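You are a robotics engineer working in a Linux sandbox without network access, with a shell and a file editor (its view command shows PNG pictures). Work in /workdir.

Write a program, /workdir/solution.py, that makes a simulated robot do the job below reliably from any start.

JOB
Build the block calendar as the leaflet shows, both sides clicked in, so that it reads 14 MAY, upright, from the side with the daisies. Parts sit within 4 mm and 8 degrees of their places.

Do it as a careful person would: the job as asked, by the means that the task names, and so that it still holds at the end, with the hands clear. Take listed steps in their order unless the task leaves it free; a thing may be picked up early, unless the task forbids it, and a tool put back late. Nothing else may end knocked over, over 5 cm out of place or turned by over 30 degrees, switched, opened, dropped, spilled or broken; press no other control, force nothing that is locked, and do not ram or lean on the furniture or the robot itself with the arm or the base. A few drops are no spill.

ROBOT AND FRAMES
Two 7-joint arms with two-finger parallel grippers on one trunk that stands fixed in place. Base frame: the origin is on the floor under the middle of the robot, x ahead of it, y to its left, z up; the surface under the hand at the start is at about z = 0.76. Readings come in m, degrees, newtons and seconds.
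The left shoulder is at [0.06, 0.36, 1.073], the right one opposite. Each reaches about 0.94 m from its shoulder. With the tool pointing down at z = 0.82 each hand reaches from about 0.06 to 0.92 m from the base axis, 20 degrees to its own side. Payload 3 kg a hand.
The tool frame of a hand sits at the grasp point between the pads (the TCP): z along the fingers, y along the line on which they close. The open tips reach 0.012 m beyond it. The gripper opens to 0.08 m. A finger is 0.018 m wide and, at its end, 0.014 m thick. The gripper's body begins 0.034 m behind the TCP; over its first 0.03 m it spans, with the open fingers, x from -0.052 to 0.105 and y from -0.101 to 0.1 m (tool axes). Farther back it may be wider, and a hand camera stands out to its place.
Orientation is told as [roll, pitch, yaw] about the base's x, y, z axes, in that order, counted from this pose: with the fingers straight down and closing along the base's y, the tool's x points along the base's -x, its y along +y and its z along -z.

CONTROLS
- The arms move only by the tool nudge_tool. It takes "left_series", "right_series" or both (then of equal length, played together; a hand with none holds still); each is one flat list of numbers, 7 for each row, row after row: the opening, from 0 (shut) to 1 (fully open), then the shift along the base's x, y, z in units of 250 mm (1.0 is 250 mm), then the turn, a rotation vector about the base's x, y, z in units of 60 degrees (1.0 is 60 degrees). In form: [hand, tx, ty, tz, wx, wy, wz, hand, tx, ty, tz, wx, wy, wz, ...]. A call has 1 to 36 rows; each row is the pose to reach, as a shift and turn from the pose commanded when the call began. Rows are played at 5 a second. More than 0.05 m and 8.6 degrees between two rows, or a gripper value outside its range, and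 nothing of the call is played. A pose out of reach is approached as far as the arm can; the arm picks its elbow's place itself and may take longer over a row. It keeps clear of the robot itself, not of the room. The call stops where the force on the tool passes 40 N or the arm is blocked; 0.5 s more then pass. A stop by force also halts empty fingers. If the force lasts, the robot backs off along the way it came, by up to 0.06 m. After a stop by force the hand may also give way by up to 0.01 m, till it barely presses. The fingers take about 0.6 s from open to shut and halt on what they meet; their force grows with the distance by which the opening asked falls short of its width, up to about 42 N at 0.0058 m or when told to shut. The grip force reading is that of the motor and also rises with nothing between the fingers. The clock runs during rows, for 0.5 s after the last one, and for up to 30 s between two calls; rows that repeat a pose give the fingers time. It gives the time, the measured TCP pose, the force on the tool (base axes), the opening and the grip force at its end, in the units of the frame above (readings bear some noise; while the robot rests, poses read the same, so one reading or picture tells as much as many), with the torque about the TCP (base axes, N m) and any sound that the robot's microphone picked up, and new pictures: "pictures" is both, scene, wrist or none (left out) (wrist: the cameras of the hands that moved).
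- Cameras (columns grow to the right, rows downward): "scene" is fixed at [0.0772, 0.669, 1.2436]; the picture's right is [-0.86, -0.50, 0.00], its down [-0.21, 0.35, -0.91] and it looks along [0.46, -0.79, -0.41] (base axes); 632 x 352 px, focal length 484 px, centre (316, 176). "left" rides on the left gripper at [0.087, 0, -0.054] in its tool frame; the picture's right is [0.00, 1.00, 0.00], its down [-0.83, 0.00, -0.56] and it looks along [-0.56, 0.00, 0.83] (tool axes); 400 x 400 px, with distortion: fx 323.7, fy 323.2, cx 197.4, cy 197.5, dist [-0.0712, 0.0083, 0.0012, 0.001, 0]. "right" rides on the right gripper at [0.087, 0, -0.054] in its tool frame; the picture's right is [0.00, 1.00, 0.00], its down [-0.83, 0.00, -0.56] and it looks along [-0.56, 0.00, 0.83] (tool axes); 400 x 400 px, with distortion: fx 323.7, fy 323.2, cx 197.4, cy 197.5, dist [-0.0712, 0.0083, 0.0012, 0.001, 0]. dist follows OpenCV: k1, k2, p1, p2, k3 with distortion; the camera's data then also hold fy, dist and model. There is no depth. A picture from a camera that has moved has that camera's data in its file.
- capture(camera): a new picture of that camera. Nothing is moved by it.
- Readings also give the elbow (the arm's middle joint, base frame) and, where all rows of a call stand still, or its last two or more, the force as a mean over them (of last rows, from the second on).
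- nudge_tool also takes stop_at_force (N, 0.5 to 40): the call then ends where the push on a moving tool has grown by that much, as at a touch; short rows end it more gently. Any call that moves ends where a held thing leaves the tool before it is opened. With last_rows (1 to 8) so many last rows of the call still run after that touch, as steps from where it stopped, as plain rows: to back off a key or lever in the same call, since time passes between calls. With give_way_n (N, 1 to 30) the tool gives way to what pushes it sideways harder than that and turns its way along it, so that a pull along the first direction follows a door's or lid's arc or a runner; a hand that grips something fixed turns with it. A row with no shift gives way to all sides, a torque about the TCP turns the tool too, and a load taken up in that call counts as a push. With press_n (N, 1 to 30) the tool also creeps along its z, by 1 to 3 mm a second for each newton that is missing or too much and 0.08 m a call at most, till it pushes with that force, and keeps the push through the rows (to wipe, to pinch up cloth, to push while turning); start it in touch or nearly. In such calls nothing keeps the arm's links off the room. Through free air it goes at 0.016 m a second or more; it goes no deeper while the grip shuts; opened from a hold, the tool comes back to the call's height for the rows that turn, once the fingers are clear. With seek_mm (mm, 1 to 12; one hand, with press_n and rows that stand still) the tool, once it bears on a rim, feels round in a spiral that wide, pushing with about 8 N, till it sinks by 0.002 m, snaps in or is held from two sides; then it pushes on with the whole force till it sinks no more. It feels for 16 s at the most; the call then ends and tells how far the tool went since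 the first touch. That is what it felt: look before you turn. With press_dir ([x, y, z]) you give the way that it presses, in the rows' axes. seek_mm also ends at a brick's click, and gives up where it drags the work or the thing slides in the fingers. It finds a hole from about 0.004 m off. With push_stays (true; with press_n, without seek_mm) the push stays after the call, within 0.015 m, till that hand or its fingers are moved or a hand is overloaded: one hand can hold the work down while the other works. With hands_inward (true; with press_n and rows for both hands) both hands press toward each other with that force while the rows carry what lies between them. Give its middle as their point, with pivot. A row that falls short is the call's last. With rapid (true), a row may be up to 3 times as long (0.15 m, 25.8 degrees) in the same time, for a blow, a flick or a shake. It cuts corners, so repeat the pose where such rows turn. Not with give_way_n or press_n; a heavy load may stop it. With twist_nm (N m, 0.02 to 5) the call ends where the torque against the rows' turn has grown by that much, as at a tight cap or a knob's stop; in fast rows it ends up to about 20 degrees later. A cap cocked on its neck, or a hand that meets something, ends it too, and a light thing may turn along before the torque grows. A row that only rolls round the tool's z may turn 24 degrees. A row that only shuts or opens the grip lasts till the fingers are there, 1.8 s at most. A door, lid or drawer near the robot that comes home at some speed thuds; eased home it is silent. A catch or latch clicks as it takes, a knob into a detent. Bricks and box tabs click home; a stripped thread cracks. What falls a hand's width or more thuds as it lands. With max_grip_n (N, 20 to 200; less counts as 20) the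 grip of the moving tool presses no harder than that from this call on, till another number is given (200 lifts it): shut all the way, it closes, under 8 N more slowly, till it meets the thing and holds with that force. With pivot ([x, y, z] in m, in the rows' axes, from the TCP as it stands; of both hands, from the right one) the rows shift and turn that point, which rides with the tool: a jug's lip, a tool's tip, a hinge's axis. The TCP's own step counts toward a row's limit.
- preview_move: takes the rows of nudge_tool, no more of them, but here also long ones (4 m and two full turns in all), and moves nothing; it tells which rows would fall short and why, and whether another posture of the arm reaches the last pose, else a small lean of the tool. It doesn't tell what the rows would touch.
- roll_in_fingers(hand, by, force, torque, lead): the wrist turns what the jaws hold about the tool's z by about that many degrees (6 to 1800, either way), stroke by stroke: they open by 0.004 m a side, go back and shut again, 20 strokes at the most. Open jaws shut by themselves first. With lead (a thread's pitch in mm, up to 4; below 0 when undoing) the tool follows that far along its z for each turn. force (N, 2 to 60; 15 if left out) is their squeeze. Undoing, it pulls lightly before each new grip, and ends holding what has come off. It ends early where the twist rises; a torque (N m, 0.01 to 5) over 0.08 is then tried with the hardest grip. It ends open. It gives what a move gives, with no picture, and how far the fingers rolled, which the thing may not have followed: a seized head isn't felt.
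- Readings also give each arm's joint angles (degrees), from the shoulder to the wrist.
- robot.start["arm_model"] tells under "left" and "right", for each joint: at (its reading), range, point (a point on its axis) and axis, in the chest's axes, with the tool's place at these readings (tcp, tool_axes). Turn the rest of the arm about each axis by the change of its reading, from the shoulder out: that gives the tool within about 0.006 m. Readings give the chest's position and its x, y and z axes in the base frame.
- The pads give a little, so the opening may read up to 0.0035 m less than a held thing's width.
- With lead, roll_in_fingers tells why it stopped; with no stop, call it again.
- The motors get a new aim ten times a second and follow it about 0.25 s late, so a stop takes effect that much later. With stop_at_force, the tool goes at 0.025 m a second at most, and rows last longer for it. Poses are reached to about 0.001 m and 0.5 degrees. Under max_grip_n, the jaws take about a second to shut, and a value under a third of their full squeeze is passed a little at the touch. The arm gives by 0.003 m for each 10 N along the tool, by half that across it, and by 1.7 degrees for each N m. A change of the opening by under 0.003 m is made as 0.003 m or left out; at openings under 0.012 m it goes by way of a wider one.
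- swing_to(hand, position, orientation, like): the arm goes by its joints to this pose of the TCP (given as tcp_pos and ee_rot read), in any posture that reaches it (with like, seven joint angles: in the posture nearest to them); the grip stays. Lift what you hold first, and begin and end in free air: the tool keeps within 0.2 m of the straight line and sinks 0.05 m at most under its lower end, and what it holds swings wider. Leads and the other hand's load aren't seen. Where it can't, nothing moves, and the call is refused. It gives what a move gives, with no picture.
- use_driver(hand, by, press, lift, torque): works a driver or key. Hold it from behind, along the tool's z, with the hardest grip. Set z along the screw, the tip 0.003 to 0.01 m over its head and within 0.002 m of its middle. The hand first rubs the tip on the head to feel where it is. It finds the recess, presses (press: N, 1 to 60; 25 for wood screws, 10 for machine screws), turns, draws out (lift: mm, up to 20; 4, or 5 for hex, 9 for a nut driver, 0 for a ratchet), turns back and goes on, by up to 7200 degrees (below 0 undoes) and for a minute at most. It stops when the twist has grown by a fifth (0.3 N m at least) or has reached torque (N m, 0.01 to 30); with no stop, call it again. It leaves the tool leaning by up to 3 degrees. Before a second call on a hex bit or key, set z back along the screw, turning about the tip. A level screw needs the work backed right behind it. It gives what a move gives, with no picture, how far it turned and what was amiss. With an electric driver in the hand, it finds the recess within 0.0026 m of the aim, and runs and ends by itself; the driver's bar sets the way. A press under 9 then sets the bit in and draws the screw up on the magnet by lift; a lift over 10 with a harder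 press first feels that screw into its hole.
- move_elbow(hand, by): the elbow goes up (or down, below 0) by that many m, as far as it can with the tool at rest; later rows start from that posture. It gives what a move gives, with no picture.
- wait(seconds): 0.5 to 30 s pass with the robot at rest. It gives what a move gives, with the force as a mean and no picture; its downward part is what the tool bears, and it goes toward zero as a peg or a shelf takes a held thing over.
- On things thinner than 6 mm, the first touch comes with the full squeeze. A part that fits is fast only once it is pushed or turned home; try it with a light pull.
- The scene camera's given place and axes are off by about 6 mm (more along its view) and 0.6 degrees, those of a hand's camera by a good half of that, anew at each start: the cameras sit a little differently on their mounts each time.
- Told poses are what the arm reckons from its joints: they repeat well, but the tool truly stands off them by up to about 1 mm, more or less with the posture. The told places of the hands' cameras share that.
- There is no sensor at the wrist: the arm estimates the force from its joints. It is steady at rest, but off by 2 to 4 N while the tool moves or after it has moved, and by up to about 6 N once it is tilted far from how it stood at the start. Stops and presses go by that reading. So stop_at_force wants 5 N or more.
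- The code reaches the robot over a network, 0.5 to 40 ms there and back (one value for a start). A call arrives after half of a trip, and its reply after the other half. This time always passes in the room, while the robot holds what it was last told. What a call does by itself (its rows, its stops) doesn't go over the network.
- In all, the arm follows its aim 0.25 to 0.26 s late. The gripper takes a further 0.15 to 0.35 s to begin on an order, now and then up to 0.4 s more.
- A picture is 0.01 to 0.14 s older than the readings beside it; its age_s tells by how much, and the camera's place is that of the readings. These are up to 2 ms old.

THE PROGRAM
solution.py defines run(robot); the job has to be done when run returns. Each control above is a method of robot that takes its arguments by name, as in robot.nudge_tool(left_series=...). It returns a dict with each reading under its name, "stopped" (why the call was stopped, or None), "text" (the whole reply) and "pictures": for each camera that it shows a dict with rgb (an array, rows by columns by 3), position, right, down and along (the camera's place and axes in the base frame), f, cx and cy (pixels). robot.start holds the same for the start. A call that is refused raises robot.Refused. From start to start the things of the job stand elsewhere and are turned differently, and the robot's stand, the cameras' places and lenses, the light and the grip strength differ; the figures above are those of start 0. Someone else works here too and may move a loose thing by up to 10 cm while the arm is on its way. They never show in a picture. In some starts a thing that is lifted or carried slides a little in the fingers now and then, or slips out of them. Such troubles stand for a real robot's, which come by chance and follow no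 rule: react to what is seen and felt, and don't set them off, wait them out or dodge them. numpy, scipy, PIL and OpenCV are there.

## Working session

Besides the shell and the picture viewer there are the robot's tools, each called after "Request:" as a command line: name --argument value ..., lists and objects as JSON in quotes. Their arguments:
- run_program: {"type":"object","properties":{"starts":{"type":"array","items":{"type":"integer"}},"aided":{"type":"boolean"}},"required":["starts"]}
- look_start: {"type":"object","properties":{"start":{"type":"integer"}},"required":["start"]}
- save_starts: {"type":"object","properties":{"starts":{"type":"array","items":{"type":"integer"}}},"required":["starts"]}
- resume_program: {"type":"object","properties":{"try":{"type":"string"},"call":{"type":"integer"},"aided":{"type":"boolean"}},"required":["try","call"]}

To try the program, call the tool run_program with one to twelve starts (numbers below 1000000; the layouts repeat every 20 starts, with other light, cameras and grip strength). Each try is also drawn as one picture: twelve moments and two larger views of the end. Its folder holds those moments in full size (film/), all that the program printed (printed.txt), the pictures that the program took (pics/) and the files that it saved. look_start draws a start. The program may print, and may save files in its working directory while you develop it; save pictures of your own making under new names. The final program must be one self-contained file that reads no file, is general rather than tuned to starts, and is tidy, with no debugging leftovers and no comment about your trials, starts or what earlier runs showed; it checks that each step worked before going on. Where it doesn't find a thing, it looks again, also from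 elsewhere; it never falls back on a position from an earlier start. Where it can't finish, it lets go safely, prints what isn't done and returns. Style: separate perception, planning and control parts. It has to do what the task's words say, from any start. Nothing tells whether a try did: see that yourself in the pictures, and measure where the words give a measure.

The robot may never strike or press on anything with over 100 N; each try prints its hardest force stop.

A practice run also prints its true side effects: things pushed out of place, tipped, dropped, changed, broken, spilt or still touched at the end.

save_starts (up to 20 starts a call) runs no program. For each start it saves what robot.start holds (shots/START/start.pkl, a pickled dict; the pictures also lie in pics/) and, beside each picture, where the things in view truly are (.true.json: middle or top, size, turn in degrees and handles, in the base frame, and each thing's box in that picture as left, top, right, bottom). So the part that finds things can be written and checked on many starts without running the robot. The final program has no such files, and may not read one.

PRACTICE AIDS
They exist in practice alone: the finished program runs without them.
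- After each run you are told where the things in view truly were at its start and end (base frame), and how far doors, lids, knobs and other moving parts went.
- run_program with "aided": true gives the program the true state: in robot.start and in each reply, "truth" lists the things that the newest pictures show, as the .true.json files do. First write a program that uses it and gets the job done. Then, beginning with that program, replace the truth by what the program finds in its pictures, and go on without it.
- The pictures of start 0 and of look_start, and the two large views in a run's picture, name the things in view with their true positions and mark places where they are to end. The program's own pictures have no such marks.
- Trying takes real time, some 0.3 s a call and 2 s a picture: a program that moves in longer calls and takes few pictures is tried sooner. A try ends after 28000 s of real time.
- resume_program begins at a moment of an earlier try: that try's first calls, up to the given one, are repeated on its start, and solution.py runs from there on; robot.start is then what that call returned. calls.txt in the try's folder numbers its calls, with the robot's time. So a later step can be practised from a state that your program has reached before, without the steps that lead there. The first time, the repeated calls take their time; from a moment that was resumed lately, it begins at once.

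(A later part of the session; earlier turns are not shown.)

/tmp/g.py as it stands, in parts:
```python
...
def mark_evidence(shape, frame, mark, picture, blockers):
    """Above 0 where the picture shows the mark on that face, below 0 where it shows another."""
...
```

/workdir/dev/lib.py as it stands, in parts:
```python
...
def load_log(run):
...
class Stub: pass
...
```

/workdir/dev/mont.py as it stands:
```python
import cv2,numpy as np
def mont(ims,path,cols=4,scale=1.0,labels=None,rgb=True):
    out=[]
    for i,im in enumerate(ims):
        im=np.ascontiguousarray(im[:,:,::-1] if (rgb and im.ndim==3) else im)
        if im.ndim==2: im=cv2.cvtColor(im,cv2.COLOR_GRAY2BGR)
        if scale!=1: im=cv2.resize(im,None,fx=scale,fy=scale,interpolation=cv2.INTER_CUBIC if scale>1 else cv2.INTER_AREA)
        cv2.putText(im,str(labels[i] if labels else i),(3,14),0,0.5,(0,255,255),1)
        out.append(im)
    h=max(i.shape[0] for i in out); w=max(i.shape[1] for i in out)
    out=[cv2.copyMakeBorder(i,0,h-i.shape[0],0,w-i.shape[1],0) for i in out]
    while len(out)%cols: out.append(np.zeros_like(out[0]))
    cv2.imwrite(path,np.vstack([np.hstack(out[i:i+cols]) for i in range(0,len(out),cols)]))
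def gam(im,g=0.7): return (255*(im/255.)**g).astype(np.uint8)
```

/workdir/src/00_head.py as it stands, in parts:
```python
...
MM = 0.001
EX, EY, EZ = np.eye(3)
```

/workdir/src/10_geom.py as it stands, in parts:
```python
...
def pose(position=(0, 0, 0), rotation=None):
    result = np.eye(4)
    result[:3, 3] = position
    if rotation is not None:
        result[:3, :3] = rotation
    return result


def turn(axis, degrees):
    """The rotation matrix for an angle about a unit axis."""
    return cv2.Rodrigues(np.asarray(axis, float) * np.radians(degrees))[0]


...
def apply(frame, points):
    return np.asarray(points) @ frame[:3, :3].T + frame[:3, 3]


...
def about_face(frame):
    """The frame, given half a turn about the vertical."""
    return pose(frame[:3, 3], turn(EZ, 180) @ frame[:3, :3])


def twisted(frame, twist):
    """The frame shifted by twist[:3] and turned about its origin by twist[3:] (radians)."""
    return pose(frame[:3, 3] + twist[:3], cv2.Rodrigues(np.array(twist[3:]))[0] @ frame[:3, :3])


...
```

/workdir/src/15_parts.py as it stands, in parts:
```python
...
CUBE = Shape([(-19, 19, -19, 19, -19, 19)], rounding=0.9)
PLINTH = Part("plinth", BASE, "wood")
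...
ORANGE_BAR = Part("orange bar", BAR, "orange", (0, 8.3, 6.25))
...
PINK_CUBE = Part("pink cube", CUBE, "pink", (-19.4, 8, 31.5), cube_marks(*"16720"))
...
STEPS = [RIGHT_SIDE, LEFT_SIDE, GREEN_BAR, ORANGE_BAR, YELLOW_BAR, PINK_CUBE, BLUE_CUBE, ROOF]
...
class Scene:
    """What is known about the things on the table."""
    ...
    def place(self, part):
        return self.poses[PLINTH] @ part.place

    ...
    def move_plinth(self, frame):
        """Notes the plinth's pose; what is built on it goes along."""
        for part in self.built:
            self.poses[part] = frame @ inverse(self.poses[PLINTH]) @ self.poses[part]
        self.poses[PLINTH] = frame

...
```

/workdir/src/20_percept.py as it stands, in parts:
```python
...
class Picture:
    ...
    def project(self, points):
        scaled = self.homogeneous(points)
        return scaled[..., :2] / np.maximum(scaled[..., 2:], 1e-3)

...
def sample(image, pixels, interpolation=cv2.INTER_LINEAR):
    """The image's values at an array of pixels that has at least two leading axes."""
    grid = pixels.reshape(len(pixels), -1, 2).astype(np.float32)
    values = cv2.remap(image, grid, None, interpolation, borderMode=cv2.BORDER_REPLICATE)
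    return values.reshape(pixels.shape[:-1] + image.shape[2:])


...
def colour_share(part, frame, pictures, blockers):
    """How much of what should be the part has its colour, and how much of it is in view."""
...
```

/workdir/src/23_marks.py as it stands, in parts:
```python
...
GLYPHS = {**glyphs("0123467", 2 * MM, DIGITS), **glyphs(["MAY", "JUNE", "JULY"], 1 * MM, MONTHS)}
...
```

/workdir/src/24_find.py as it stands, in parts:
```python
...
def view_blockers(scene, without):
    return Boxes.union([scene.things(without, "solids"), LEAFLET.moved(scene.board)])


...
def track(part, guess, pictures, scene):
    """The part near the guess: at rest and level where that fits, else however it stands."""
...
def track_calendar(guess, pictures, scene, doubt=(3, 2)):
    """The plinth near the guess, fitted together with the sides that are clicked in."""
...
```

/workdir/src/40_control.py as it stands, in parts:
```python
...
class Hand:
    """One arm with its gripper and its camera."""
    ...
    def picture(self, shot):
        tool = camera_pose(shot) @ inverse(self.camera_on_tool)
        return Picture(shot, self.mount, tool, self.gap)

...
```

```bash
cd /workdir; cat src/60_job.py; ls dev runs; cat dev/ed.py dev/tr.py dev/mk.sh dev/trace.py
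```

```text
# ======================================================================================
# Job
# ======================================================================================

class Builder:
    """Does the leaflet's steps in order, and takes up again whatever didn't come off."""

    ROUNDS = 60
    SETBACKS = 12
    TOLERANCE = (2.5 * MM, 4.0)

    def __init__(self, robot):
        self.cell = Cell(robot)
        self.clicked = set()
        self.mishaps = collections.defaultdict(list)
        self.setbacks = collections.Counter()

    @property
    def scene(self):
        return self.cell.scene

    def missing(self):
        return [part for part in STEPS if self.scene is None or part not in self.scene.built]

    def build(self):
        self.cell.survey()
        for _ in range(self.ROUNDS):
            part = next(iter(self.missing()), None)
            try:
                self.free_hands()
                if part is not None:
                    self.advance(part)
                elif self.inspect():
                    return
            except Setback as setback:
                print(f"Trying again: {setback}.")
                self.setbacks[part] += 1
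                if self.setbacks[part] > self.SETBACKS:
                    raise
        raise Setback("it takes too many goes")

    def sits(self, part):
        twist = self.scene.misplacement(part)
        return (np.linalg.norm(twist[:3]) < self.TOLERANCE[0]
                and np.degrees(np.linalg.norm(twist[3:])) < self.TOLERANCE[1]
                and (part.shape is not SIDE or part in self.clicked))

    def advance(self, part):
        """Looks at the part and does the one thing that brings it nearer to its place."""
        cell, scene = self.cell, self.scene
        cell.locate(part)
        if cell.calendar_strayed:
            cell.locate_calendar()
            cell.locate(part)
        if self.sits(part):
            scene.built.append(part)
            print(f"The {part.name} is in its place.")
        elif (plan := plan_push(part, scene, cell.hands)) is not None:
            self.push(part, plan)
        elif (other := in_the_way(part, scene, cell.hands)) is not None:
            cell.locate(other)
            self.transfer(other, self.planner(other).aside())
        else:
            self.transfer(part, self.planner(part).onward())

    def planner(self, part):
        return TransferPlanner(part, self.scene, self.cell.hands, self.mishaps[part])

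    def transfer(self, part, options):
        if not options:
            raise Setback(f"there is no way to move the {part.name}")
        hand, grasp, width, target, final = options[0]
        attempt = (hand, self.scene.poses[part] @ grasp)
        try:
            self.pick(hand, part, grasp, width)
            self.put(hand, target, final)
        except Setback:
            self.mishaps[part].append(attempt)
            raise

    def pick(self, hand, part, grasp, width):
        cell, scene = self.cell, self.scene
        planned = scene.poses[part]
        cell.move(hand, shifted(planned @ grasp, HOVER * EZ))
        picture = hand.look()
        if part not in cell.observe([picture], part):
            raise Setback(f"the {part.name} isn't where it was")
        cell.reads(part, [picture])
        distance, angle = distance_and_angle(planned, scene.poses[part])
        if distance > 8 * MM or angle > 8:
            raise Setback(f"the {part.name} isn't where it was")
        tool = scene.poses[part] @ grasp
        gap = widest_gap(tool, width, scene.obstacles([part]))
        if gap is None:
            raise Setback(f"there is no room for the fingers at the {part.name}")

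        hand.set_gap(gap)
        if hand.feel(shifted(tool, 0.75 * HOVER * EZ), tool):
            hand.rise()
            raise Setback(f"the hand touched something above the {part.name}")
        hand.set_gap(0)
        if not -3.5 * MM < hand.gap - width < 1.5 * MM:
            hand.set_gap(max(gap, hand.gap + SLACK))
            hand.rise()
            raise Setback(f"the fingers didn't close on the {part.name}")
        hand.load = Load(part, inverse(grasp), width)
        hand.rise(lift_over(part, scene.poses[part], scene.things([part])))
        hand.check_hold()

    def measure_load(self, hand):
        """Sees how the part sits in the fingers. Returns the parts that the picture shows."""
        cell, scene, part = self.cell, self.scene, hand.load.part
        hand.check_hold()
        picture = hand.look()
        sighting = track_load(part, picture.tool @ hand.load.pose, picture, scene)
        if sighting.support < SEEN:
            return set()
        hand.load = hand.load._replace(pose=inverse(picture.tool) @ sighting.pose)
        scene.poses[part] = sighting.pose
        return {part} | cell.observe([picture])

    def destination(self, part, planned):
        """The pose in which to let the part go in the calendar, as the calendar now stands."""
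        scene = self.scene
        target = least_turned(scene.set_downs(part), planned)
        if part.shape is CUBE:
            shift = -0.3 * MM if part is PINK_CUBE else (scene.misplacement(PINK_CUBE)[0] - 1 * MM) / 2
            target = shifted(target, scene.poses[PLINTH][:3, 0] * shift)
        return target

    def put(self, hand, target, final):
        cell, scene, part = self.cell, self.scene, hand.load.part
        for attempt in range(4):
            lift = lift_over(part, target, scene.things([part])) * EZ
            cell.move(hand, shifted(target @ inverse(hand.load.pose), lift))
            seen = self.measure_load(hand)
            if part not in seen:
                raise Setback(f"the {part.name} doesn't sit in the fingers as it should")
            if final and PLINTH not in seen:
                cell.locate_calendar()
                target = self.destination(part, target)
                continue
            if final:
                target = self.destination(part, target)
            tool = target @ inverse(hand.load.pose)
            if not fits(hand, tool, hand.load.width + SLACK, scene.obstacles([part])):
                raise Setback(f"the hand has no room to set the {part.name} down")
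            if distance_and_angle(hand.aim, shifted(tool, lift)) > (6 * MM, 0):
                continue
            if self.lower(hand, tool, lift, final, attempt):
                self.let_go(hand)
                return
            hand.rise(lift[2])
        raise Setback(f"the {part.name} doesn't go down into its place")

    def lower(self, hand, tool, lift, final, attempt):
        """Brings the held part down. Tells whether it arrived."""
        part, clicks = hand.load.part, hand.clicks
        way = [shifted(tool, lift - 3 * MM * EZ), shifted(tool, -0.5 * MM * EZ)]
        if final and part is PINK_CUBE:
            inward = 2.5 * MM * self.scene.poses[PLINTH][:3, 0]
            way[:1] = [shifted(way[0], inward), shifted(tool, inward + 4 * MM * EZ),
                       shifted(tool, 3 * MM * EZ)]
        if final and part.shape is BAR:
            bar = AskewBar(part, tool @ hand.load.pose, self.scene)
            across = (bar.play + 1 * MM) * bar.lead * self.scene.poses[PLINTH][:3, 0]
            way[1:] = [shifted(tool, 1.5 * MM * EZ), shifted(tool, across + 1.5 * MM * EZ),
                       shifted(way[1], across)]
        hand.feel(*way, stride=3.5 * MM)
        hand.check_hold()

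        def height():
            return hand.tool[2, 3] - tool[2, 3]

        if final and part.shape is SIDE:
            for force in (12, 18):
                if 7 * MM < height() < 12 * MM:
                    hand.press(force)
            if 7 * MM < height() < 12 * MM:
                hand.seek()
            for force in (27, 36):
                if height() < 7 * MM and hand.clicks == clicks:
                    hand.press(force)
            if hand.clicks > clicks:
                self.clicked.add(part)
            return part in self.clicked
        if 5 * MM < height() < 15 * MM and (part.shape is SIDE or (part is ROOF and attempt)):
            hand.seek()
        return height() < 1.5 * MM

    def let_go(self, hand):
        part, scene = hand.load.part, self.scene
        scene.poses[part] = scene.settled(part, hand.tool @ hand.load.pose)
        gap = widest_gap(hand.aim, hand.load.width, scene.obstacles([part]))
        hand.set_gap(gap or hand.load.width + SLACK)
        hand.load = None
        hand.rise()
        hand.set_gap(WIDEST_GAP)

    def push(self, part, plan):
        """Makes one stroke that takes a bar toward its place."""
        cell, scene, hand = self.cell, self.scene, plan.hand
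        planned = next_stroke(part, scene)
        cell.move(hand, shifted(push_ends(planned, plan.tool)[0], HOVER * EZ))
        picture = hand.look()
        if self.contradicts(picture, part):
            raise Setback(f"the {part.name} isn't where it was")
        start, end = push_ends(planned, plan.tool)
        hand.set_gap(plan.gap)
        touched = hand.feel(shifted(start, 0.75 * HOVER * EZ), start)
        if not touched:
            hand.feel(end, force=10, stride=3 * MM)
            hand.glide(shifted(hand.aim, -2 * MM * planned.start[:3, 1]))
            scene.poses[part] = (
                shifted(scene.poses[part], (planned.length - 4.5 * MM) * planned.start[:3, 1])
                if planned.sideways else part.nearest_variant(scene.place(part), scene.poses[part]))
        hand.rise()
        hand.set_gap(WIDEST_GAP)
        if touched:
            raise Setback(f"the hand touched something beside the {part.name}")

    def contradicts(self, picture, part):
        """Tells whether the picture shows the calendar or the part other than they were seen."""
        cell, scene = self.cell, self.scene
        before = {thing: scene.poses[thing] for thing in (PLINTH, part)}
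        cell.observe([picture], part)
        return cell.calendar_strayed or any(
            thing not in scene.poses or distance_and_angle(frame, scene.poses[thing])[0] > 2 * MM
            for thing, frame in before.items())

    def inspect(self):
        """Looks the finished calendar over from the daisies. What is amiss is to be done again."""
        cell, scene = self.cell, self.scene
        pictures = []
        for _ in range(3):
            pictures.append(cell.look_at_front(pictures))
            if PLINTH not in cell.observe(pictures[-1:]):
                cell.locate_calendar()
                pictures = []
                continue
            amiss = [part for part in STEPS if not self.looks_right(part, pictures)]
            if not amiss:
                return True
        if pictures:
            del scene.built[scene.built.index(amiss[0]):]
            scene.read.difference_update(amiss)
        raise Setback("the calendar doesn't look as the leaflet shows")

    def looks_right(self, part, pictures):
        """Tells whether the part is in its place and reads right, as far as it shows at all."""
        scene = self.scene
        if part in (GREEN_BAR, ORANGE_BAR):
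            return True
        sighting = track(part, scene.poses[part], pictures, scene)
        if sighting.support < SEEN or sighting.colour < 0.3:
            return False
        scene.poses[part] = sighting.pose
        blockers = view_blockers(scene, [part])
        return self.sits(part) and all(
            sum(mark_evidence(part.shape, sighting.pose, mark, picture, blockers)
                for picture in pictures) > 0 for mark in part.marks[:1])

    def free_hands(self):
        """Sets down what a hand still holds, or notes that it is gone."""
        for hand in self.cell.hands:
            if hand.load and not hand.lost_load:
                self.put_down(hand)
            if hand.load:
                self.scene.forget(hand.load.part)
                hand.load = None
            if hand.opening < WIDEST_GAP:
                hand.set_gap(WIDEST_GAP)

    def put_down(self, hand):
        """Sets the held part down on the board; by feel alone if it isn't seen in the fingers."""
        scene, part = self.scene, hand.load.part
        scene.poses[part] = hand.aim @ hand.load.pose
        target = plan_put_down(hand, scene)
        self.cell.move(hand, shifted(target @ inverse(hand.load.pose), HOVER * EZ))
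        self.measure_load(hand)
        tool = target @ inverse(hand.load.pose)
        if not fits(hand, tool, hand.load.width + SLACK, scene.obstacles([part])):
            tool = shifted(hand.aim, -HOVER * EZ)
        hand.feel(tool)
        self.let_go(hand)

    def finish(self):
        """Leaves both hands empty and out of the way."""
        for _ in range(3 * (self.scene is not None)):
            try:
                self.free_hands()
                for hand in (self.cell.active, self.cell.other(self.cell.active)):
                    self.cell.park(hand)
                return
            except Setback as setback:
                print(f"Clearing the hands again: {setback}.")


def run(robot):
    builder = Builder(robot)
    try:
        builder.build()
        print("The calendar is built and reads 14 MAY.")
    except Setback as setback:
        print(f"Not finished, as {setback}. Not in place: "
              + ", ".join(part.name for part in builder.missing()) + ".")
    builder.finish()
dev:
a.png
b.png
base.py
base2.py
build.py
colstat.py
crop.py
dims.py
ed.py
fit0.py
glyphs.pkl
glyphs.py
held.py
leaf.png
lib.py
logrobot.py
m.png
m0.png
m1.png
mk.sh
mont.py
pics.py
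plan_all.py
rect.py
smoke.py
t_collect.py
t_prev.py
tab.py
tab2.py
tr.py
trace.py
v_search.py
x_push.py

runs:
002_start1
003_start0
004_start19
005_start19
006_start19
007_start19
009_start8
010_start8
011_start0
011_start11
011_start12
011_start8
012_start1
012_start11
012_start13
012_start18
012_start2
012_start3
012_start5
012_start8
013_start19
014_start19
015_start19
016_start19
017_start19
017_start4
018_start19
018_start4
019_start1
019_start19
019_start2
019_start3
020_start1
020_start19
020_start2
021_start19
022_start1
022_start19
022_start2
def sub(path,*pairs):
    path='/workdir/src/'+[f for f in __import__('os').listdir('/workdir/src') if f.startswith(path)][0] if not path.startswith(('/','dev')) else path
    s=open(path).read()
    for a,b in zip(pairs[::2],pairs[1::2]):
        assert s.count(a)==1,(path,s.count(a),a[:70])
        s=s.replace(a,b)
    open(path,'w').write(s)
def swap(path,start,end,new):
    """replace from the line that starts with `start` up to (not including) `end` (None = end of file)"""
    path='/workdir/src/'+[f for f in __import__('os').listdir('/workdir/src') if f.startswith(path)][0]
    s=open(path).read(); assert s.count(start)==1,(path,s.count(start),start); i=s.index(start); j=len(s) if end is None else s.index(end,i+1)
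    open(path,'w').write(s[:i]+new+s[j:])
#!/usr/bin/env python3
"""compact view of a trace: tr.py RUN [from [to]] [-a]"""
import sys,re,glob
a=[x for x in sys.argv[1:] if x[0]!='-']; run=glob.glob('/workdir/runs/'+a[0]+'/trace.txt')[0] if a[0]!='tmp' else '/tmp/trace.txt'
lo=int(a[1]) if len(a)>1 else 0; hi=int(a[2]) if len(a)>2 else 10**9
for l in open(run):
    n=int(re.match(r'\[(\d+)',l)[1]); l=re.sub(r' \d+s\]',']',l.rstrip(),count=1)
    if not lo<=n<=hi: continue
    m=re.search(r' s(\d\.\d+) c(\d\.\d+)',l)
    if '-a' not in sys.argv:
        if m and 'track_load' not in l and float(m[1])>.72 and float(m[2])>.6:
            d=re.search(r' d (.*)',l)
            if 'search' in l and n<46 or d and max(abs(float(v)) for v in d[1].split())<2.5: continue
        if 'feel' in l and 'False' in l or 'set_gap' in l or 'is in its' in l: continue
        if 'read_marks' in l and float(l.split('lead ')[1].split()[0])>.25: continue
    print(l[:150])
cd /workdir; python3 dev/build.py dev/logrobot.py dev/trace.py && python3 -m pyflakes solution.py 2>/dev/null | head; python3 -c "import ast;ast.parse(open('/workdir/solution.py').read())"
_run=run
def _f(tw): return ' '.join('%.1f'%v for v in np.r_[tw[:3]*1000,np.degrees(tw[3:])])
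def run(robot):
    replay=type(robot).__name__=='Replay'
    if not replay: robot=LogRobot(robot)
    out=open('trace.txt' if not replay else '/tmp/trace.txt','w')
    import builtins
    def P(*a): builtins.print('[%d %.0fs]'%(robot.n,robot.t),*a,file=out,flush=True)
    globals()['TRACE']=P
    import builtins
    def pr(*a):
        P('>>',*a)
        if 'is in its place' not in a[0]: builtins.print('[%d]'%robot.n,*a)
    globals()['print']=pr
    def wrap(owner,name,show):
        old=getattr(owner,name) if not isinstance(owner,dict) else owner[name]
        def new(*a,**k):
            r=old(*a,**k); s=show(r,*a,**k)
            if s: P(name,s)
            return r
        if isinstance(owner,dict): owner[name]=new
        else: setattr(owner,name,new)
    g=globals(); S=lambda s:'s%.2f c%.2f v%.2f n%.0f'%(s.support,s.colour,s.in_view,s.length)
    wrap(g,'track',lambda r,p,guess,*a: r.in_view>.3 and (p is g.get('WANTED') or r.in_view>.8 and r.merit<.6) and '%s %s d %s'%(p.name,S(r),_f(twist_between(guess,r.pose))))
    wrap(g,'search_calendar',lambda r,pic,sc:'%s d %s'%(S(r),_f(twist_between(sc.poses[PLINTH],r.pose))))
    wrap(g,'track_calendar',lambda r,guess,pics,sc,*a: r.in_view>.3 and not a and '%s d %s'%(S(r),_f(twist_between(sc.poses[PLINTH],r.pose))))
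    wrap(g,'track_load',lambda r,p,guess,pic,sc:'%s %s d(tool) %s'%(p.name,S(r),_f(twist_between(inverse(pic.tool)@guess,inverse(pic.tool)@r.pose))))
    wrap(g,'search',lambda r,p,*a: r.merit>.3 and '%s %s at %s'%(p.name,S(r),r.pose[:3,3].round(3)))
    wrap(g,'read_marks',lambda r,p,f,*a:'%s lead %.2f turned %.0f'%(p.name,r[1],distance_and_angle(f,r[0])[1]))
    wrap(Mount,'calibrate',lambda r,m,*a:'%s %s'%(r is not None,_f(twist_between(np.eye(4),m.correction))))
    wrap(Builder,'sits',lambda r,b,p:'%s %s off %s'%(p.name,r,_f(b.scene.misplacement(p))))
    wrap(Hand,'feel',lambda r,h,*a,**k:'%s %s z %.4f err %s F %s %s'%(h.name,r,h.tool[2,3],_f(twist_between(a[-1],h.tool)),h.reply[h.name+'_force'],h.reply.get('heard','')))
    wrap(Hand,'seek',lambda r,h,*a,**k:'%s %s z %.4f F %s %s %s'%(a,k,h.tool[2,3],h.reply[h.name+'_force'],h.reply.get('heard',''),(h.reply['stopped'] or '')[:90]))
    wrap(Hand,'_call',lambda r,h,fr,**k:(not r) and 'press_n' not in k and 'was asked' not in str(h.reply['stopped']) and '%s %s | %s q %s'%(h.name,(h.reply['stopped'] or 'short')[:110],_f(twist_between(fr[-1],h.tool)),h.reply[h.name+'_joint angles']))
    wrap(Hand,'set_gap',lambda r,h,gap: gap==0 and '%s %.1f %.0fN q %s'%(h.name,h.gap*1000,h.reply[h.name+'_grasp_force'],np.round(h.reply[h.name+'_joint angles'])))
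    oldo=Cell.observe
    def observe(c,pics,wanted=None): g['WANTED']=wanted; return oldo(c,pics,wanted)
    Cell.observe=observe
    wrap(Builder,'looks_right',lambda r,b,p,pics: '%s %s %s'%(p.name,r,[round(mark_evidence(p.shape,b.scene.poses[p],m,q,view_blockers(b.scene,[p])),2) for m in p.marks[:1] for q in pics]))
    old=Builder.transfer
    def transfer(b,part,options):
        if options:
            t=options[0]; d=lambda T:'%s yaw %.0f tilt %.0f'%(T[:3,3].round(3),np.degrees(tool_yaw(T)),np.degrees(np.arccos(-T[2,2])))
            P('TRANSFER',part.name,t.hand.name,'w%.0f'%(t.width*1000),(t.grasp[:3,3]*1000).round(0),d(b.scene.poses[part]@t.grasp),'->',d(t.target@t.grasp),t.final)
        return old(b,part,options)
    Builder.transfer=transfer
    oldi=Builder.__init__
    def init(b,r): oldi(b,r); g['BUILDER']=b
    Builder.__init__=init
    _run(robot)
```

```bash
cd /workdir; cat dev/lib.py dev/logrobot.py dev/pics.py dev/build.py dev/smoke.py; python3 dev/tr.py 022_start19 200 240 -a
```

```text
import sys,glob,pickle,json,time,os
sys.path.insert(0,'/workdir/dev')
for _f in sorted(glob.glob('/workdir/src/*.py')): exec(compile(open(_f).read(),_f,'exec'))
from mont import *
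np.set_printoptions(precision=3,suppress=True,linewidth=160)
exec(open('/workdir/dev/logrobot.py').read())
def load_log(run):
    f=open(run+'/log.pkl','rb'); start=pickle.load(f); calls=[]
    try:
        while True: calls.append(pickle.load(f))
    except (EOFError,pickle.UnpicklingError): pass
    files={k:sorted(glob.glob('%s/pics/*_%s.png'%(run,k)),key=lambda f:int(os.path.basename(f).split('_')[0])) for k in('left','right','scene')}
    def fill(rep,n):
        for k,v in rep['pictures'].items(): v['file']=files[k].pop(0); v['rgb']=cv2.imread(v['file'])[:,:,::-1].copy()
    fill(start,0)
    for name,n,k,rep in calls:
        if isinstance(rep,dict): fill(rep,n)
    return start,calls
def all_truth(n):
    d={}
    for f in glob.glob('/workdir/shots/%d/pics/*.true.json'%n):
        for t in json.load(open(f))['things']: d[(t['name'],tuple(t['centre']))]=t
    return list(d.values())
class Stub: pass
def load_collect(run):
    start,calls=load_log(run); r=Stub(); r.start=start; H={h:Hand(r,h) for h in('left','right')}
    pics=[('start',h,H[h].picture(start['pictures'][h])) for h in H]; truth={}
    for name,n,k,rep in [('',0,0,start)]+calls:
        if name=='capture': last=rep
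        if name=='note': pics.append((k['tag'],k['hand'],H[k['hand']].picture(last['pictures'][k['hand']])))
        elif 'truth' in rep:
            for t in rep['truth']: truth[t['name'],round(t['centre'][1],2) if 'side' in t['name'] else 0]=t
    return H,pics,true_scene(list(truth.values())),truth
def fmt(tw): return ' '.join('%5.1f'%v for v in np.r_[tw[:3]*1000,np.degrees(tw[3:])])
def draw(pic,items,scale=2,g=.7):
    im=cv2.resize(gam(pic.rgb,g),None,fx=scale,fy=scale,interpolation=cv2.INTER_CUBIC)
    for shape,frame,*rest in items:
        E=apply(frame,shape.edges); t=np.linspace(0,1,25)[:,None]
        P=(E[:,:1]+t*(E[:,1:]-E[:,:1])).reshape(-1,3)
        P=P[pic.shows(P,Boxes.union([shape.solids.moved(frame)]+rest))]
        for u in pic.project(P): cv2.circle(im,tuple(int(v) for v in (u+.5)*scale),0,(255,0,0),-1)
    return im
COLLECT=['runs/011_start0','runs/011_start12']+sorted(glob.glob('runs/012_start*'))

class EndOfLog(BaseException): pass
class Replay:
    """feeds a logged try back to the program; stops at call `until` or where the program does something else"""
    class Refused(Exception): pass
    def __init__(s,run,until=10**9,tol=.02):
        s.start,calls=load_log(run); s.calls=[c for c in calls if c[0]!='note']; s.n=0; s.t=0; s.until=until; s.truth=s.start.get('truth'); s.tol=tol
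    def __getattr__(s,name):
        def call(**k):
            if s.n>=min(len(s.calls),s.until): raise EndOfLog('end at %d'%s.n)
            nm,n,kk,rep=s.calls[s.n]
            same=nm==name and set(kk)==set(k) and all(len(k[a])==len(kk[a]) and np.abs(np.array(k[a])-kk[a]).max()<s.tol for a in k if 'series' in a)
            if s.tol>9: same=nm==name
            if not same: raise EndOfLog('diverged at %d: %s'%(n,name))
            s.n+=1
            if isinstance(rep,str): raise s.Refused(rep)
            s.t=rep.get('t',s.t); s.truth=rep.get('truth',s.truth); return rep
        return call
def replay(run_,until=10**9,trace=False,tol=.02):
    global BUILDER,ROBOT
    ROBOT=Replay(run_,until,tol)
    try:
        if trace: exec(open('/workdir/dev/trace.py').read(),globals()); run(ROBOT)
        else: BUILDER=Builder(ROBOT); BUILDER.build()
    except EndOfLog as e: print(str(e))
    return BUILDER
import pickle as _pickle, time as _time
class LogRobot:
    """dev only: records every call so that a try can be replayed offline"""
    def __init__(s,robot):
        s.r=robot; s.start=robot.start; s.Refused=robot.Refused; s.f=open('log.pkl','wb'); s.n=0; s.truth=robot.start.get('truth'); s.t=0
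        _pickle.dump(s.strip(robot.start),s.f)
    def strip(s,rep):
        rep=dict(rep)
        rep['pictures']={k:{a:b for a,b in v.items() if a!='rgb'} for k,v in (rep.get('pictures') or {}).items()}
        return rep
    def note(s,**k): _pickle.dump(('note',s.n,k,None),s.f); s.f.flush()
    def __getattr__(s,name):
        def call(**k):
            s.n+=1
            try: rep=getattr(s.r,name)(**k)
            except s.Refused as e:
                print('REFUSED',s.n,name,e); _pickle.dump((name,s.n,k,str(e)),s.f); raise
            s.truth=rep.get('truth',s.truth); s.t=rep.get('t',s.t)
            _pickle.dump((name,s.n,k,s.strip(rep)),s.f); s.f.flush()
            return rep
        return call
NAMES={'green month bar':GREEN_BAR,'orange month bar':ORANGE_BAR,'yellow month bar':YELLOW_BAR,'pink date cube':PINK_CUBE,'blue date cube':BLUE_CUBE,'calendar roof':ROOF,'calendar plinth':PLINTH}
def true_scene(truth):
    b=([t for t in truth if t['name']=='teal work board']+[dict(centre=np.array(t['centre'])-[.032,0,0],yaw=-90) for t in truth if t['name']=='calendar plinth']+[dict(centre=np.array(t['centre'])-[.07,.177,0],yaw=-90) for t in sorted(truth,key=lambda t:t['centre'][1]) if t['name']=='calendar side'])[0]
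    sc=Scene(pose((*b['centre'][:2],.766),turn(EZ,b['yaw'])))
    sc.poses[PLINTH]=pose(sc.board[:3,3]+[.032,0,.016],turn(EZ,-90))
    sides=sorted([t for t in truth if t['name']=='calendar side'],key=lambda t:t['centre'][1])
    for p,t in zip((RIGHT_SIDE,LEFT_SIDE),sides): sc.poses[p]=pose(np.array(t['centre'])-[0,0,.0013],turn(EZ,t['yaw']))
    for t in truth:
        if t['name'] in NAMES:
            p=NAMES[t['name']]; sc.poses[p]=pose(np.array(t['centre'])+[0,0,.002*(p is PLINTH)],turn(EZ,t['yaw']))
    return sc
import sys; sys.path.insert(0,'/workdir/dev')
from lib import *
run=glob.glob('/workdir/runs/'+sys.argv[1])[0]; st,calls=load_log(run); want=[int(a) for a in sys.argv[2:] if a.isdigit()]
ims=[]
for name,n,k,rep in calls:
    if n in want and isinstance(rep,dict):
        for v in rep['pictures'].values():
            im=gam(v['rgb'],.7); s=1.5 if '-b' in sys.argv else 1
            im=cv2.resize(im,None,fx=s,fy=s,interpolation=cv2.INTER_CUBIC); cv2.putText(im,str(n),(5,20),0,.7,(255,255,255),2); ims.append(im)
cols=2 if '-b' in sys.argv else 3
while len(ims)%cols and len(ims)>cols: ims.append(ims[0]*0)
cv2.imwrite('/workdir/dev/m.png',np.vstack([np.hstack(ims[i:i+cols]) for i in range(0,len(ims),cols)])[:,:,::-1])
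#!/usr/bin/env python3
"""build.py [extra dev files...] : concatenates src/*.py (+ extras) into solution.py"""
import sys,glob
def source(extras=()):
    return ''.join(open(f).read() for f in sorted(glob.glob('/workdir/src/*.py')))+''.join('\n\n'+open(f).read() for f in extras)
if __name__=='__main__':
    open('/workdir/solution.py','w').write(source(sys.argv[1:]))
exec(open('/workdir/dev/lib.py').read())
replay(sys.argv[1],int(sys.argv[2]) if len(sys.argv)>2 else 10**9,True,99)
[202] track_calendar s0.97 c0.71 v1.59 n96 d 0.1 -0.0 0.3 -0.0 -0.1 0.1
[202] track yellow bar s1.00 c0.98 v1.00 n18 d -0.0 0.6 0.2 -0.0 -0.1 -0.1
[202] read_marks yellow bar lead 0.39 turned 0
[202] sits yellow bar True off -0.7 -0.2 -0.1 -0.0 -0.0 -0.2
[202] >> The yellow bar is in its place.
[204] track pink cube s1.00 c0.97 v1.00 n18 d 0.3 -0.5 0.4 -0.0 0.0 -1.1
[204] read_marks pink cube lead 0.04 turned 180
[206] track_calendar s0.98 c0.75 v1.00 n60 d -0.4 -0.3 -1.0 -0.0 0.0 -0.3
[206] track pink cube s0.93 c0.95 v1.00 n38 d -0.4 0.0 -0.2 -0.1 0.1 -0.4
[206] read_marks pink cube lead 1.53 turned 180
[206] sits pink cube False off -111.9 -143.3 -27.9 -0.1 -0.1 6.7
[206] TRANSFER pink cube left w38 [ 0.  0. 11.] [0.542 0.192 0.796] yaw -84 tilt 8 -> [0.684 0.079 0.824] yaw -90 tilt 8 True
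[208] track pink cube s0.87 c0.96 v1.00 n29 d -0.0 -0.0 0.3 0.1 -0.1 0.3
[208] read_marks pink cube lead 0.80 turned 0
[211] feel left False z 0.7970 err 0.2 0.3 0.3 -0.2 0.1 -0.0 F [-1.4, 0.3, 1.1]
[213] set_gap left 38.0 35N q [-11.  28.  29. 130. -38.  34. -34.]
[216] track_load pink cube s0.86 c0.90 v1.00 n32 d(tool) -0.0 -0.2 0.2 0.0 0.0 -0.1
[216] track_calendar s0.91 c0.77 v0.97 n58 d -0.0 0.4 0.6 0.2 -0.1 0.3
[217] feel left True z 0.8258 err 0.2 0.1 1.2 0.2 -0.2 0.1 F [-1.1, 0.3, 1.5]
[223] track_calendar s0.95 c0.69 v1.55 n93 d 0.3 -0.0 0.0 -0.2 0.0 0.1
[223] track pink cube s0.85 c0.94 v0.53 n12 d -0.7 -0.4 0.1 -0.0 -0.0 -0.2
[223] read_marks pink cube lead 0.26 turned 180
[223] sits pink cube False off 0.0 -0.8 0.1 0.0 -0.0 179.7
[223] TRANSFER pink cube left w38 [-1.  0. 18.] [0.684 0.079 0.832] yaw -90 tilt 15 -> [0.685 0.081 0.831] yaw 90 tilt 15 True
[225] track_calendar s0.95 c0.77 v1.47 n88 d -0.2 0.1 0.3 0.1 -0.0 -0.0
[225] track pink cube s0.87 c0.95 v0.63 n13 d -0.1 0.3 0.3 0.0 0.0 0.0
[225] read_marks pink cube lead 0.00 turned 180
[228] feel left False z 0.8317 err 0.2 -0.0 -0.2 0.0 0.1 0.2 F [-1.7, -0.9, 0.3]
[230] set_gap left 37.2 35N q [  5.  49.  28.  85. -39.  63. -41.]
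[231] _call left stopped in row 6 (left hand): the held thing left the tool; the commanded pose is now the measured one | -0.6 0.3 -21.7 0.0 0.1 0.1 q
[231] >> Trying again: the pink cube slipped out of the fingers.
[234] track_calendar s0.93 c0.28 v1.56 n93 d -0.0 -0.2 -0.0 -0.0 0.0 -0.0
[234] search pink cube s0.61 c0.89 v0.76 n17 at [0.685 0.071 0.814]
[234] track pink cube s0.95 c0.96 v0.66 n17 d -1.6 3.8 0.1 0.4 -0.6 4.9
[236] track_calendar s0.91 c0.74 v1.39 n83 d 0.3 0.4 -0.3 0.1 -0.0 -0.0
[236] track pink cube s0.92 c0.95 v1.00 n28 d 0.4 0.8 0.0 -0.1 -0.1 1.2
[236] read_marks pink cube lead 0.06 turned 180
[238] track_calendar s0.90 c0.68 v1.60 n96 d -0.1 0.1 -0.1 0.0 0.1 -0.0
[238] track pink cube s0.89 c0.90 v1.00 n37 d 0.2 -0.1 -0.4 0.3 -0.0 -0.1
[238] read_marks pink cube lead 0.84 turned 180
[238] sits pink cube False off 4.1 -0.8 -0.0 0.1 0.0 2.5
[238] TRANSFER pink cube right w38 [ 0.  0. 11.] [0.684 0.076 0.825] yaw 93 tilt 8 -> [0.685 0.08  0.825] yaw 90 tilt 8 True
```

```bash
cd /workdir; python3 dev/pics.py 022_start19 223 122 -b; grep -n calibrate runs/022_start19/trace.txt;  python3 dev/tr.py 022_start19 115 130 -a; python3 dev/tr.py 022_start1 120 135 -a
```

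```text
2:[23 37s] calibrate True 0.2 3.5 3.4 0.0 0.1 -0.1
4:[43 77s] calibrate True -0.5 -2.1 -0.6 0.2 -0.4 -0.0
[120] track_calendar s0.89 c0.79 v2.40 n144 d 0.8 0.0 0.1 -0.0 -0.1 0.2
[120] search yellow bar s0.95 c0.97 v0.44 n9 at [0.567 0.11  0.773]
[120] track green bar s0.96 c0.99 v1.00 n34 d 0.9 -0.3 0.1 -0.1 0.1 -0.1
[120] sits green bar True off 0.4 0.1 0.1 -0.1 -0.0 -0.2
[120] >> The green bar is in its place.
[122] track orange bar s1.00 c0.50 v1.00 n28 d -5.9 2.2 6.2 0.9 -0.6 0.7
[122] search orange bar s1.00 c0.51 v1.00 n20 at [ 0.695 -0.249  0.773]
[122] sits orange bar False off 308.8 7.5 -15.9 0.5 0.8 7.0
[122] TRANSFER orange bar right w76 [0. 0. 8.] [ 0.695 -0.249  0.781] yaw 7 tilt 1 -> [ 0.603 -0.13   0.781] yaw -0 tilt 0 False
[124] track orange bar s0.74 c0.95 v1.00 n35 d -0.2 -0.1 0.0 -0.9 0.5 -0.1
[124] search orange bar s0.92 c0.95 v1.00 n36 at [ 0.695 -0.249  0.773]
[124] track orange bar s0.74 c0.95 v1.00 n35 d 0.5 -0.1 -0.6 0.1 2.4 0.4
[127] feel right False z 0.7814 err -0.2 -0.0 -0.2 -0.0 -0.1 0.3 F [1.5, 1.2, -0.5]
[129] set_gap right 75.0 35N q [ -1.  41.  11. 106. -15.  32.  13.]
[124] track_calendar s0.93 c0.78 v1.41 n85 d 1.9 0.9 0.1 -0.0 -0.1 -0.0
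[124] track green bar s1.00 c0.99 v1.00 n18 d 2.1 -0.2 0.2 -0.1 0.1 -0.1
[124] sits green bar True off 1.1 0.2 0.0 -0.2 -0.0 -0.1
[124] >> The green bar is in its place.
[126] track orange bar s1.00 c0.16 v1.00 n19 d 0.5 1.1 0.2 0.0 0.0 1.7
[131] track_calendar s0.91 c0.85 v1.24 n74 d 0.9 -0.6 -0.2 -0.0 0.1 -0.1
[131] search orange bar s1.00 c0.88 v1.00 n19 at [ 0.776 -0.224  0.772]
[131] track orange bar s1.00 c0.88 v1.00 n19 d -0.2 0.1 0.0 0.5 2.3 -0.1
[133] track orange bar s0.96 c0.77 v1.00 n27 d -0.7 0.1 0.1 0.0 0.1 -0.0
[133] sits orange bar False off 232.1 36.9 -15.8 -0.1 -0.0 -20.9
[133] TRANSFER orange bar right w76 [0. 0. 8.] [ 0.775 -0.224  0.781] yaw -21 tilt 0 -> [ 0.656 -0.22   0.781] yaw -30 tilt 0 False
[135] track orange bar s0.95 c0.95 v1.00 n36 d -0.1 -0.0 -0.0 -0.0 -0.1 0.0
```

View /workdir/dev/m.png

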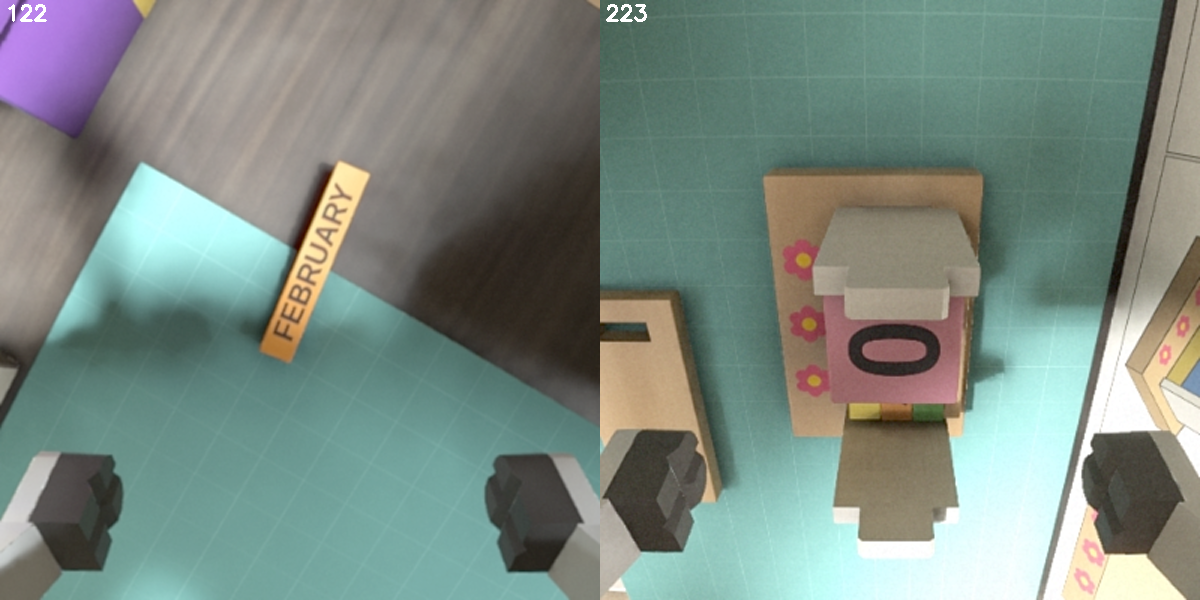

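```bash
cd /workdir; cat > /tmp/t1.py <<'E'
exec(open('/workdir/dev/lib.py').read())
run_='/workdir/runs/022_start19'; st,calls=load_log(run_)
r=Stub(); r.start=st; H={h:Hand(r,h) for h in('left','right')}
for h,c in (('left',[0.2,3.5,3.4,0,.1,-.1]),('right',[-.5,-2.1,-.6,.2,-.4,0])):
    H[h].mount.correction=twisted(np.eye(4),np.r_[np.array(c[:3])*MM,np.radians(c[3:])]); H[h].mount.slack=1.5*MM
rep=[c for c in calls if c[1]==223 and c[0]=='capture'][0][3]
h=list(rep['pictures'])[0]; pic=H[h].picture(rep['pictures'][h])
tr={t['name']:t for t in rep['truth']}; print({k:(v['centre'],v['yaw']) for k,v in tr.items()})
sc=Scene(pose((.645,.06,.766),turn(EZ,-90)))
sc.poses[PLINTH]=pose(np.array(tr['calendar plinth']['centre'])+[0,0,.002],turn(EZ,-90))
sc.built=STEPS[:5]
for p in STEPS[:6]: sc.poses[p]=sc.place(p)
s=track_calendar(sc.poses[PLINTH],[pic],sc); sc.move_plinth(s.pose); print(s.support)
s=track(PINK_CUBE,sc.place(PINK_CUBE),[pic],sc); print(s.support); B=view_blockers(sc,[PINK_CUBE])
for f in (s.pose,about_face(s.pose)):
    print([round(mark_evidence(CUBE,f,m,pic,B),2) for m in PINK_CUBE.marks])
for n in '0123467':
    g=GLYPHS[n][1]; w=-g; print(n,[(w.sum(a)@np.arange(w.shape[1-a]))/w.sum()-(w.shape[1-a]-1)/2 for a in (0,1)])
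E
python3 /tmp/t1.py
```

```text
Traceback (most recent call last):
  File "/tmp/t1.py", line 8, in <module>
    tr={t['name']:t for t in rep['truth']}; print({k:(v['centre'],v['yaw']) for k,v in tr.items()})
                                                                  ~^^^^^^^
KeyError: 'yaw'
```

```bash
cd /workdir; sed -i "s/(v\['centre'\],v\['yaw'\])/(v['centre'],v.get('yaw'))/" /tmp/t1.py; python3 /tmp/t1.py
```

```text
{'green month bar': ([0.699, 0.061, 0.788], -90.0), 'orange month bar': ([0.686, 0.061, 0.788], -90.0), 'yellow month bar': ([0.674, 0.061, 0.788], -90.0), 'pink date cube': ([0.685, 0.08, 0.813], -90.0), 'blue date cube': ([0.697, 0.335, 0.785], -55.0), 'calendar roof': ([0.57, 0.01, 0.771], -90.0), 'calendar side': ([0.686, 0.018, 0.811], -90.0), 'calendar plinth': ([0.678, 0.061, 0.78], -90.0), 'teal work board': ([0.645, 0.06, 0.77], -90.0), 'calendar leaflet': ([0.876, 0.059, 0.893], -90.0), 'top right drawer cabinet drawer': ([0.688, -0.15, 0.537], None), 'box lid': ([0.87, -0.31, 0.857], -90.0), 'gift box': ([0.87, -0.31, 0.808], -90.0)}
0.9586725034069983
0.8537536665338462
[0.0, 0.0, 0.0, 0.0, 0.0]
[0.0, 0.0, 0.0, 0.0, np.float32(0.4)]
0 [np.float64(-0.25563909774436055), np.float64(-0.06766917293233021)]
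1 [np.float64(-0.3092783505154646), np.float64(1.6095360824742269)]
2 [np.float64(0.08333333333333393), np.float64(0.8947916666666664)]
3 [np.float64(0.9256198347107443), np.float64(0.3057851239669418)]
4 [np.float64(1.21259842519685), np.float64(0.3868110236220481)]
6 [np.float64(-0.703125), np.float64(0.2841796875)]
7 [np.float64(0.3595505617977537), np.float64(-2.9901685393258433)]
```

```bash
cd /workdir; cat > /tmp/t2.py <<'E'
exec(open('/workdir/dev/lib.py').read())
for run_,n,cs in (('022_start19',122,None),('022_start1',126,None)):
    st,calls=load_log('/workdir/runs/'+run_)
    r=Stub(); r.start=st; H={h:Hand(r,h) for h in('left','right')}
    for h,l in zip(H,[l for l in open('/workdir/runs/%s/trace.txt'%run_) if 'calibrate True' in l]):
        c=[float(v) for v in l.split('True')[1].split()]
        H[h].mount.correction=twisted(np.eye(4),np.r_[np.array(c[:3])*MM,np.radians(c[3:])]); H[h].mount.slack=1.5*MM
    rep=[c for c in calls if c[1]==n and c[0]=='capture'][0][3]
    h=list(rep['pictures'])[0]; pic=H[h].picture(rep['pictures'][h])
    tr={t['name']:t for t in rep['truth']}; t=tr['orange month bar']; print(t['centre'],t['yaw'])
    f=pose(t['centre'],turn(EZ,t['yaw']))
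    P=apply(f,[(x*MM,y*MM,6.25*MM) for x in (-35,-33,33,35) for y in (0,)]+[(0,5.3*MM,6.25*MM)])
    print(sample(pic.rgb,pic.project(P)[None])[0].round(), colour_share(ORANGE_BAR,f,[pic],None))
E
python3 /tmp/t2.py
```

```text
[0.696, -0.249, 0.772] -83.0
[[150.  85.  28.]
 [155.  90.  31.]
 [253. 225. 143.]
 [255. 228. 146.]
 [147. 111.  60.]] (0.4789530038833618, np.float64(1.0))
[0.774, -0.223, 0.772] 69.0
[[254. 239. 156.]
 [255. 239. 158.]
 [255. 217. 128.]
 [253. 209. 118.]
 [218. 221. 167.]] (0.15351901948451996, np.float64(1.0))
```

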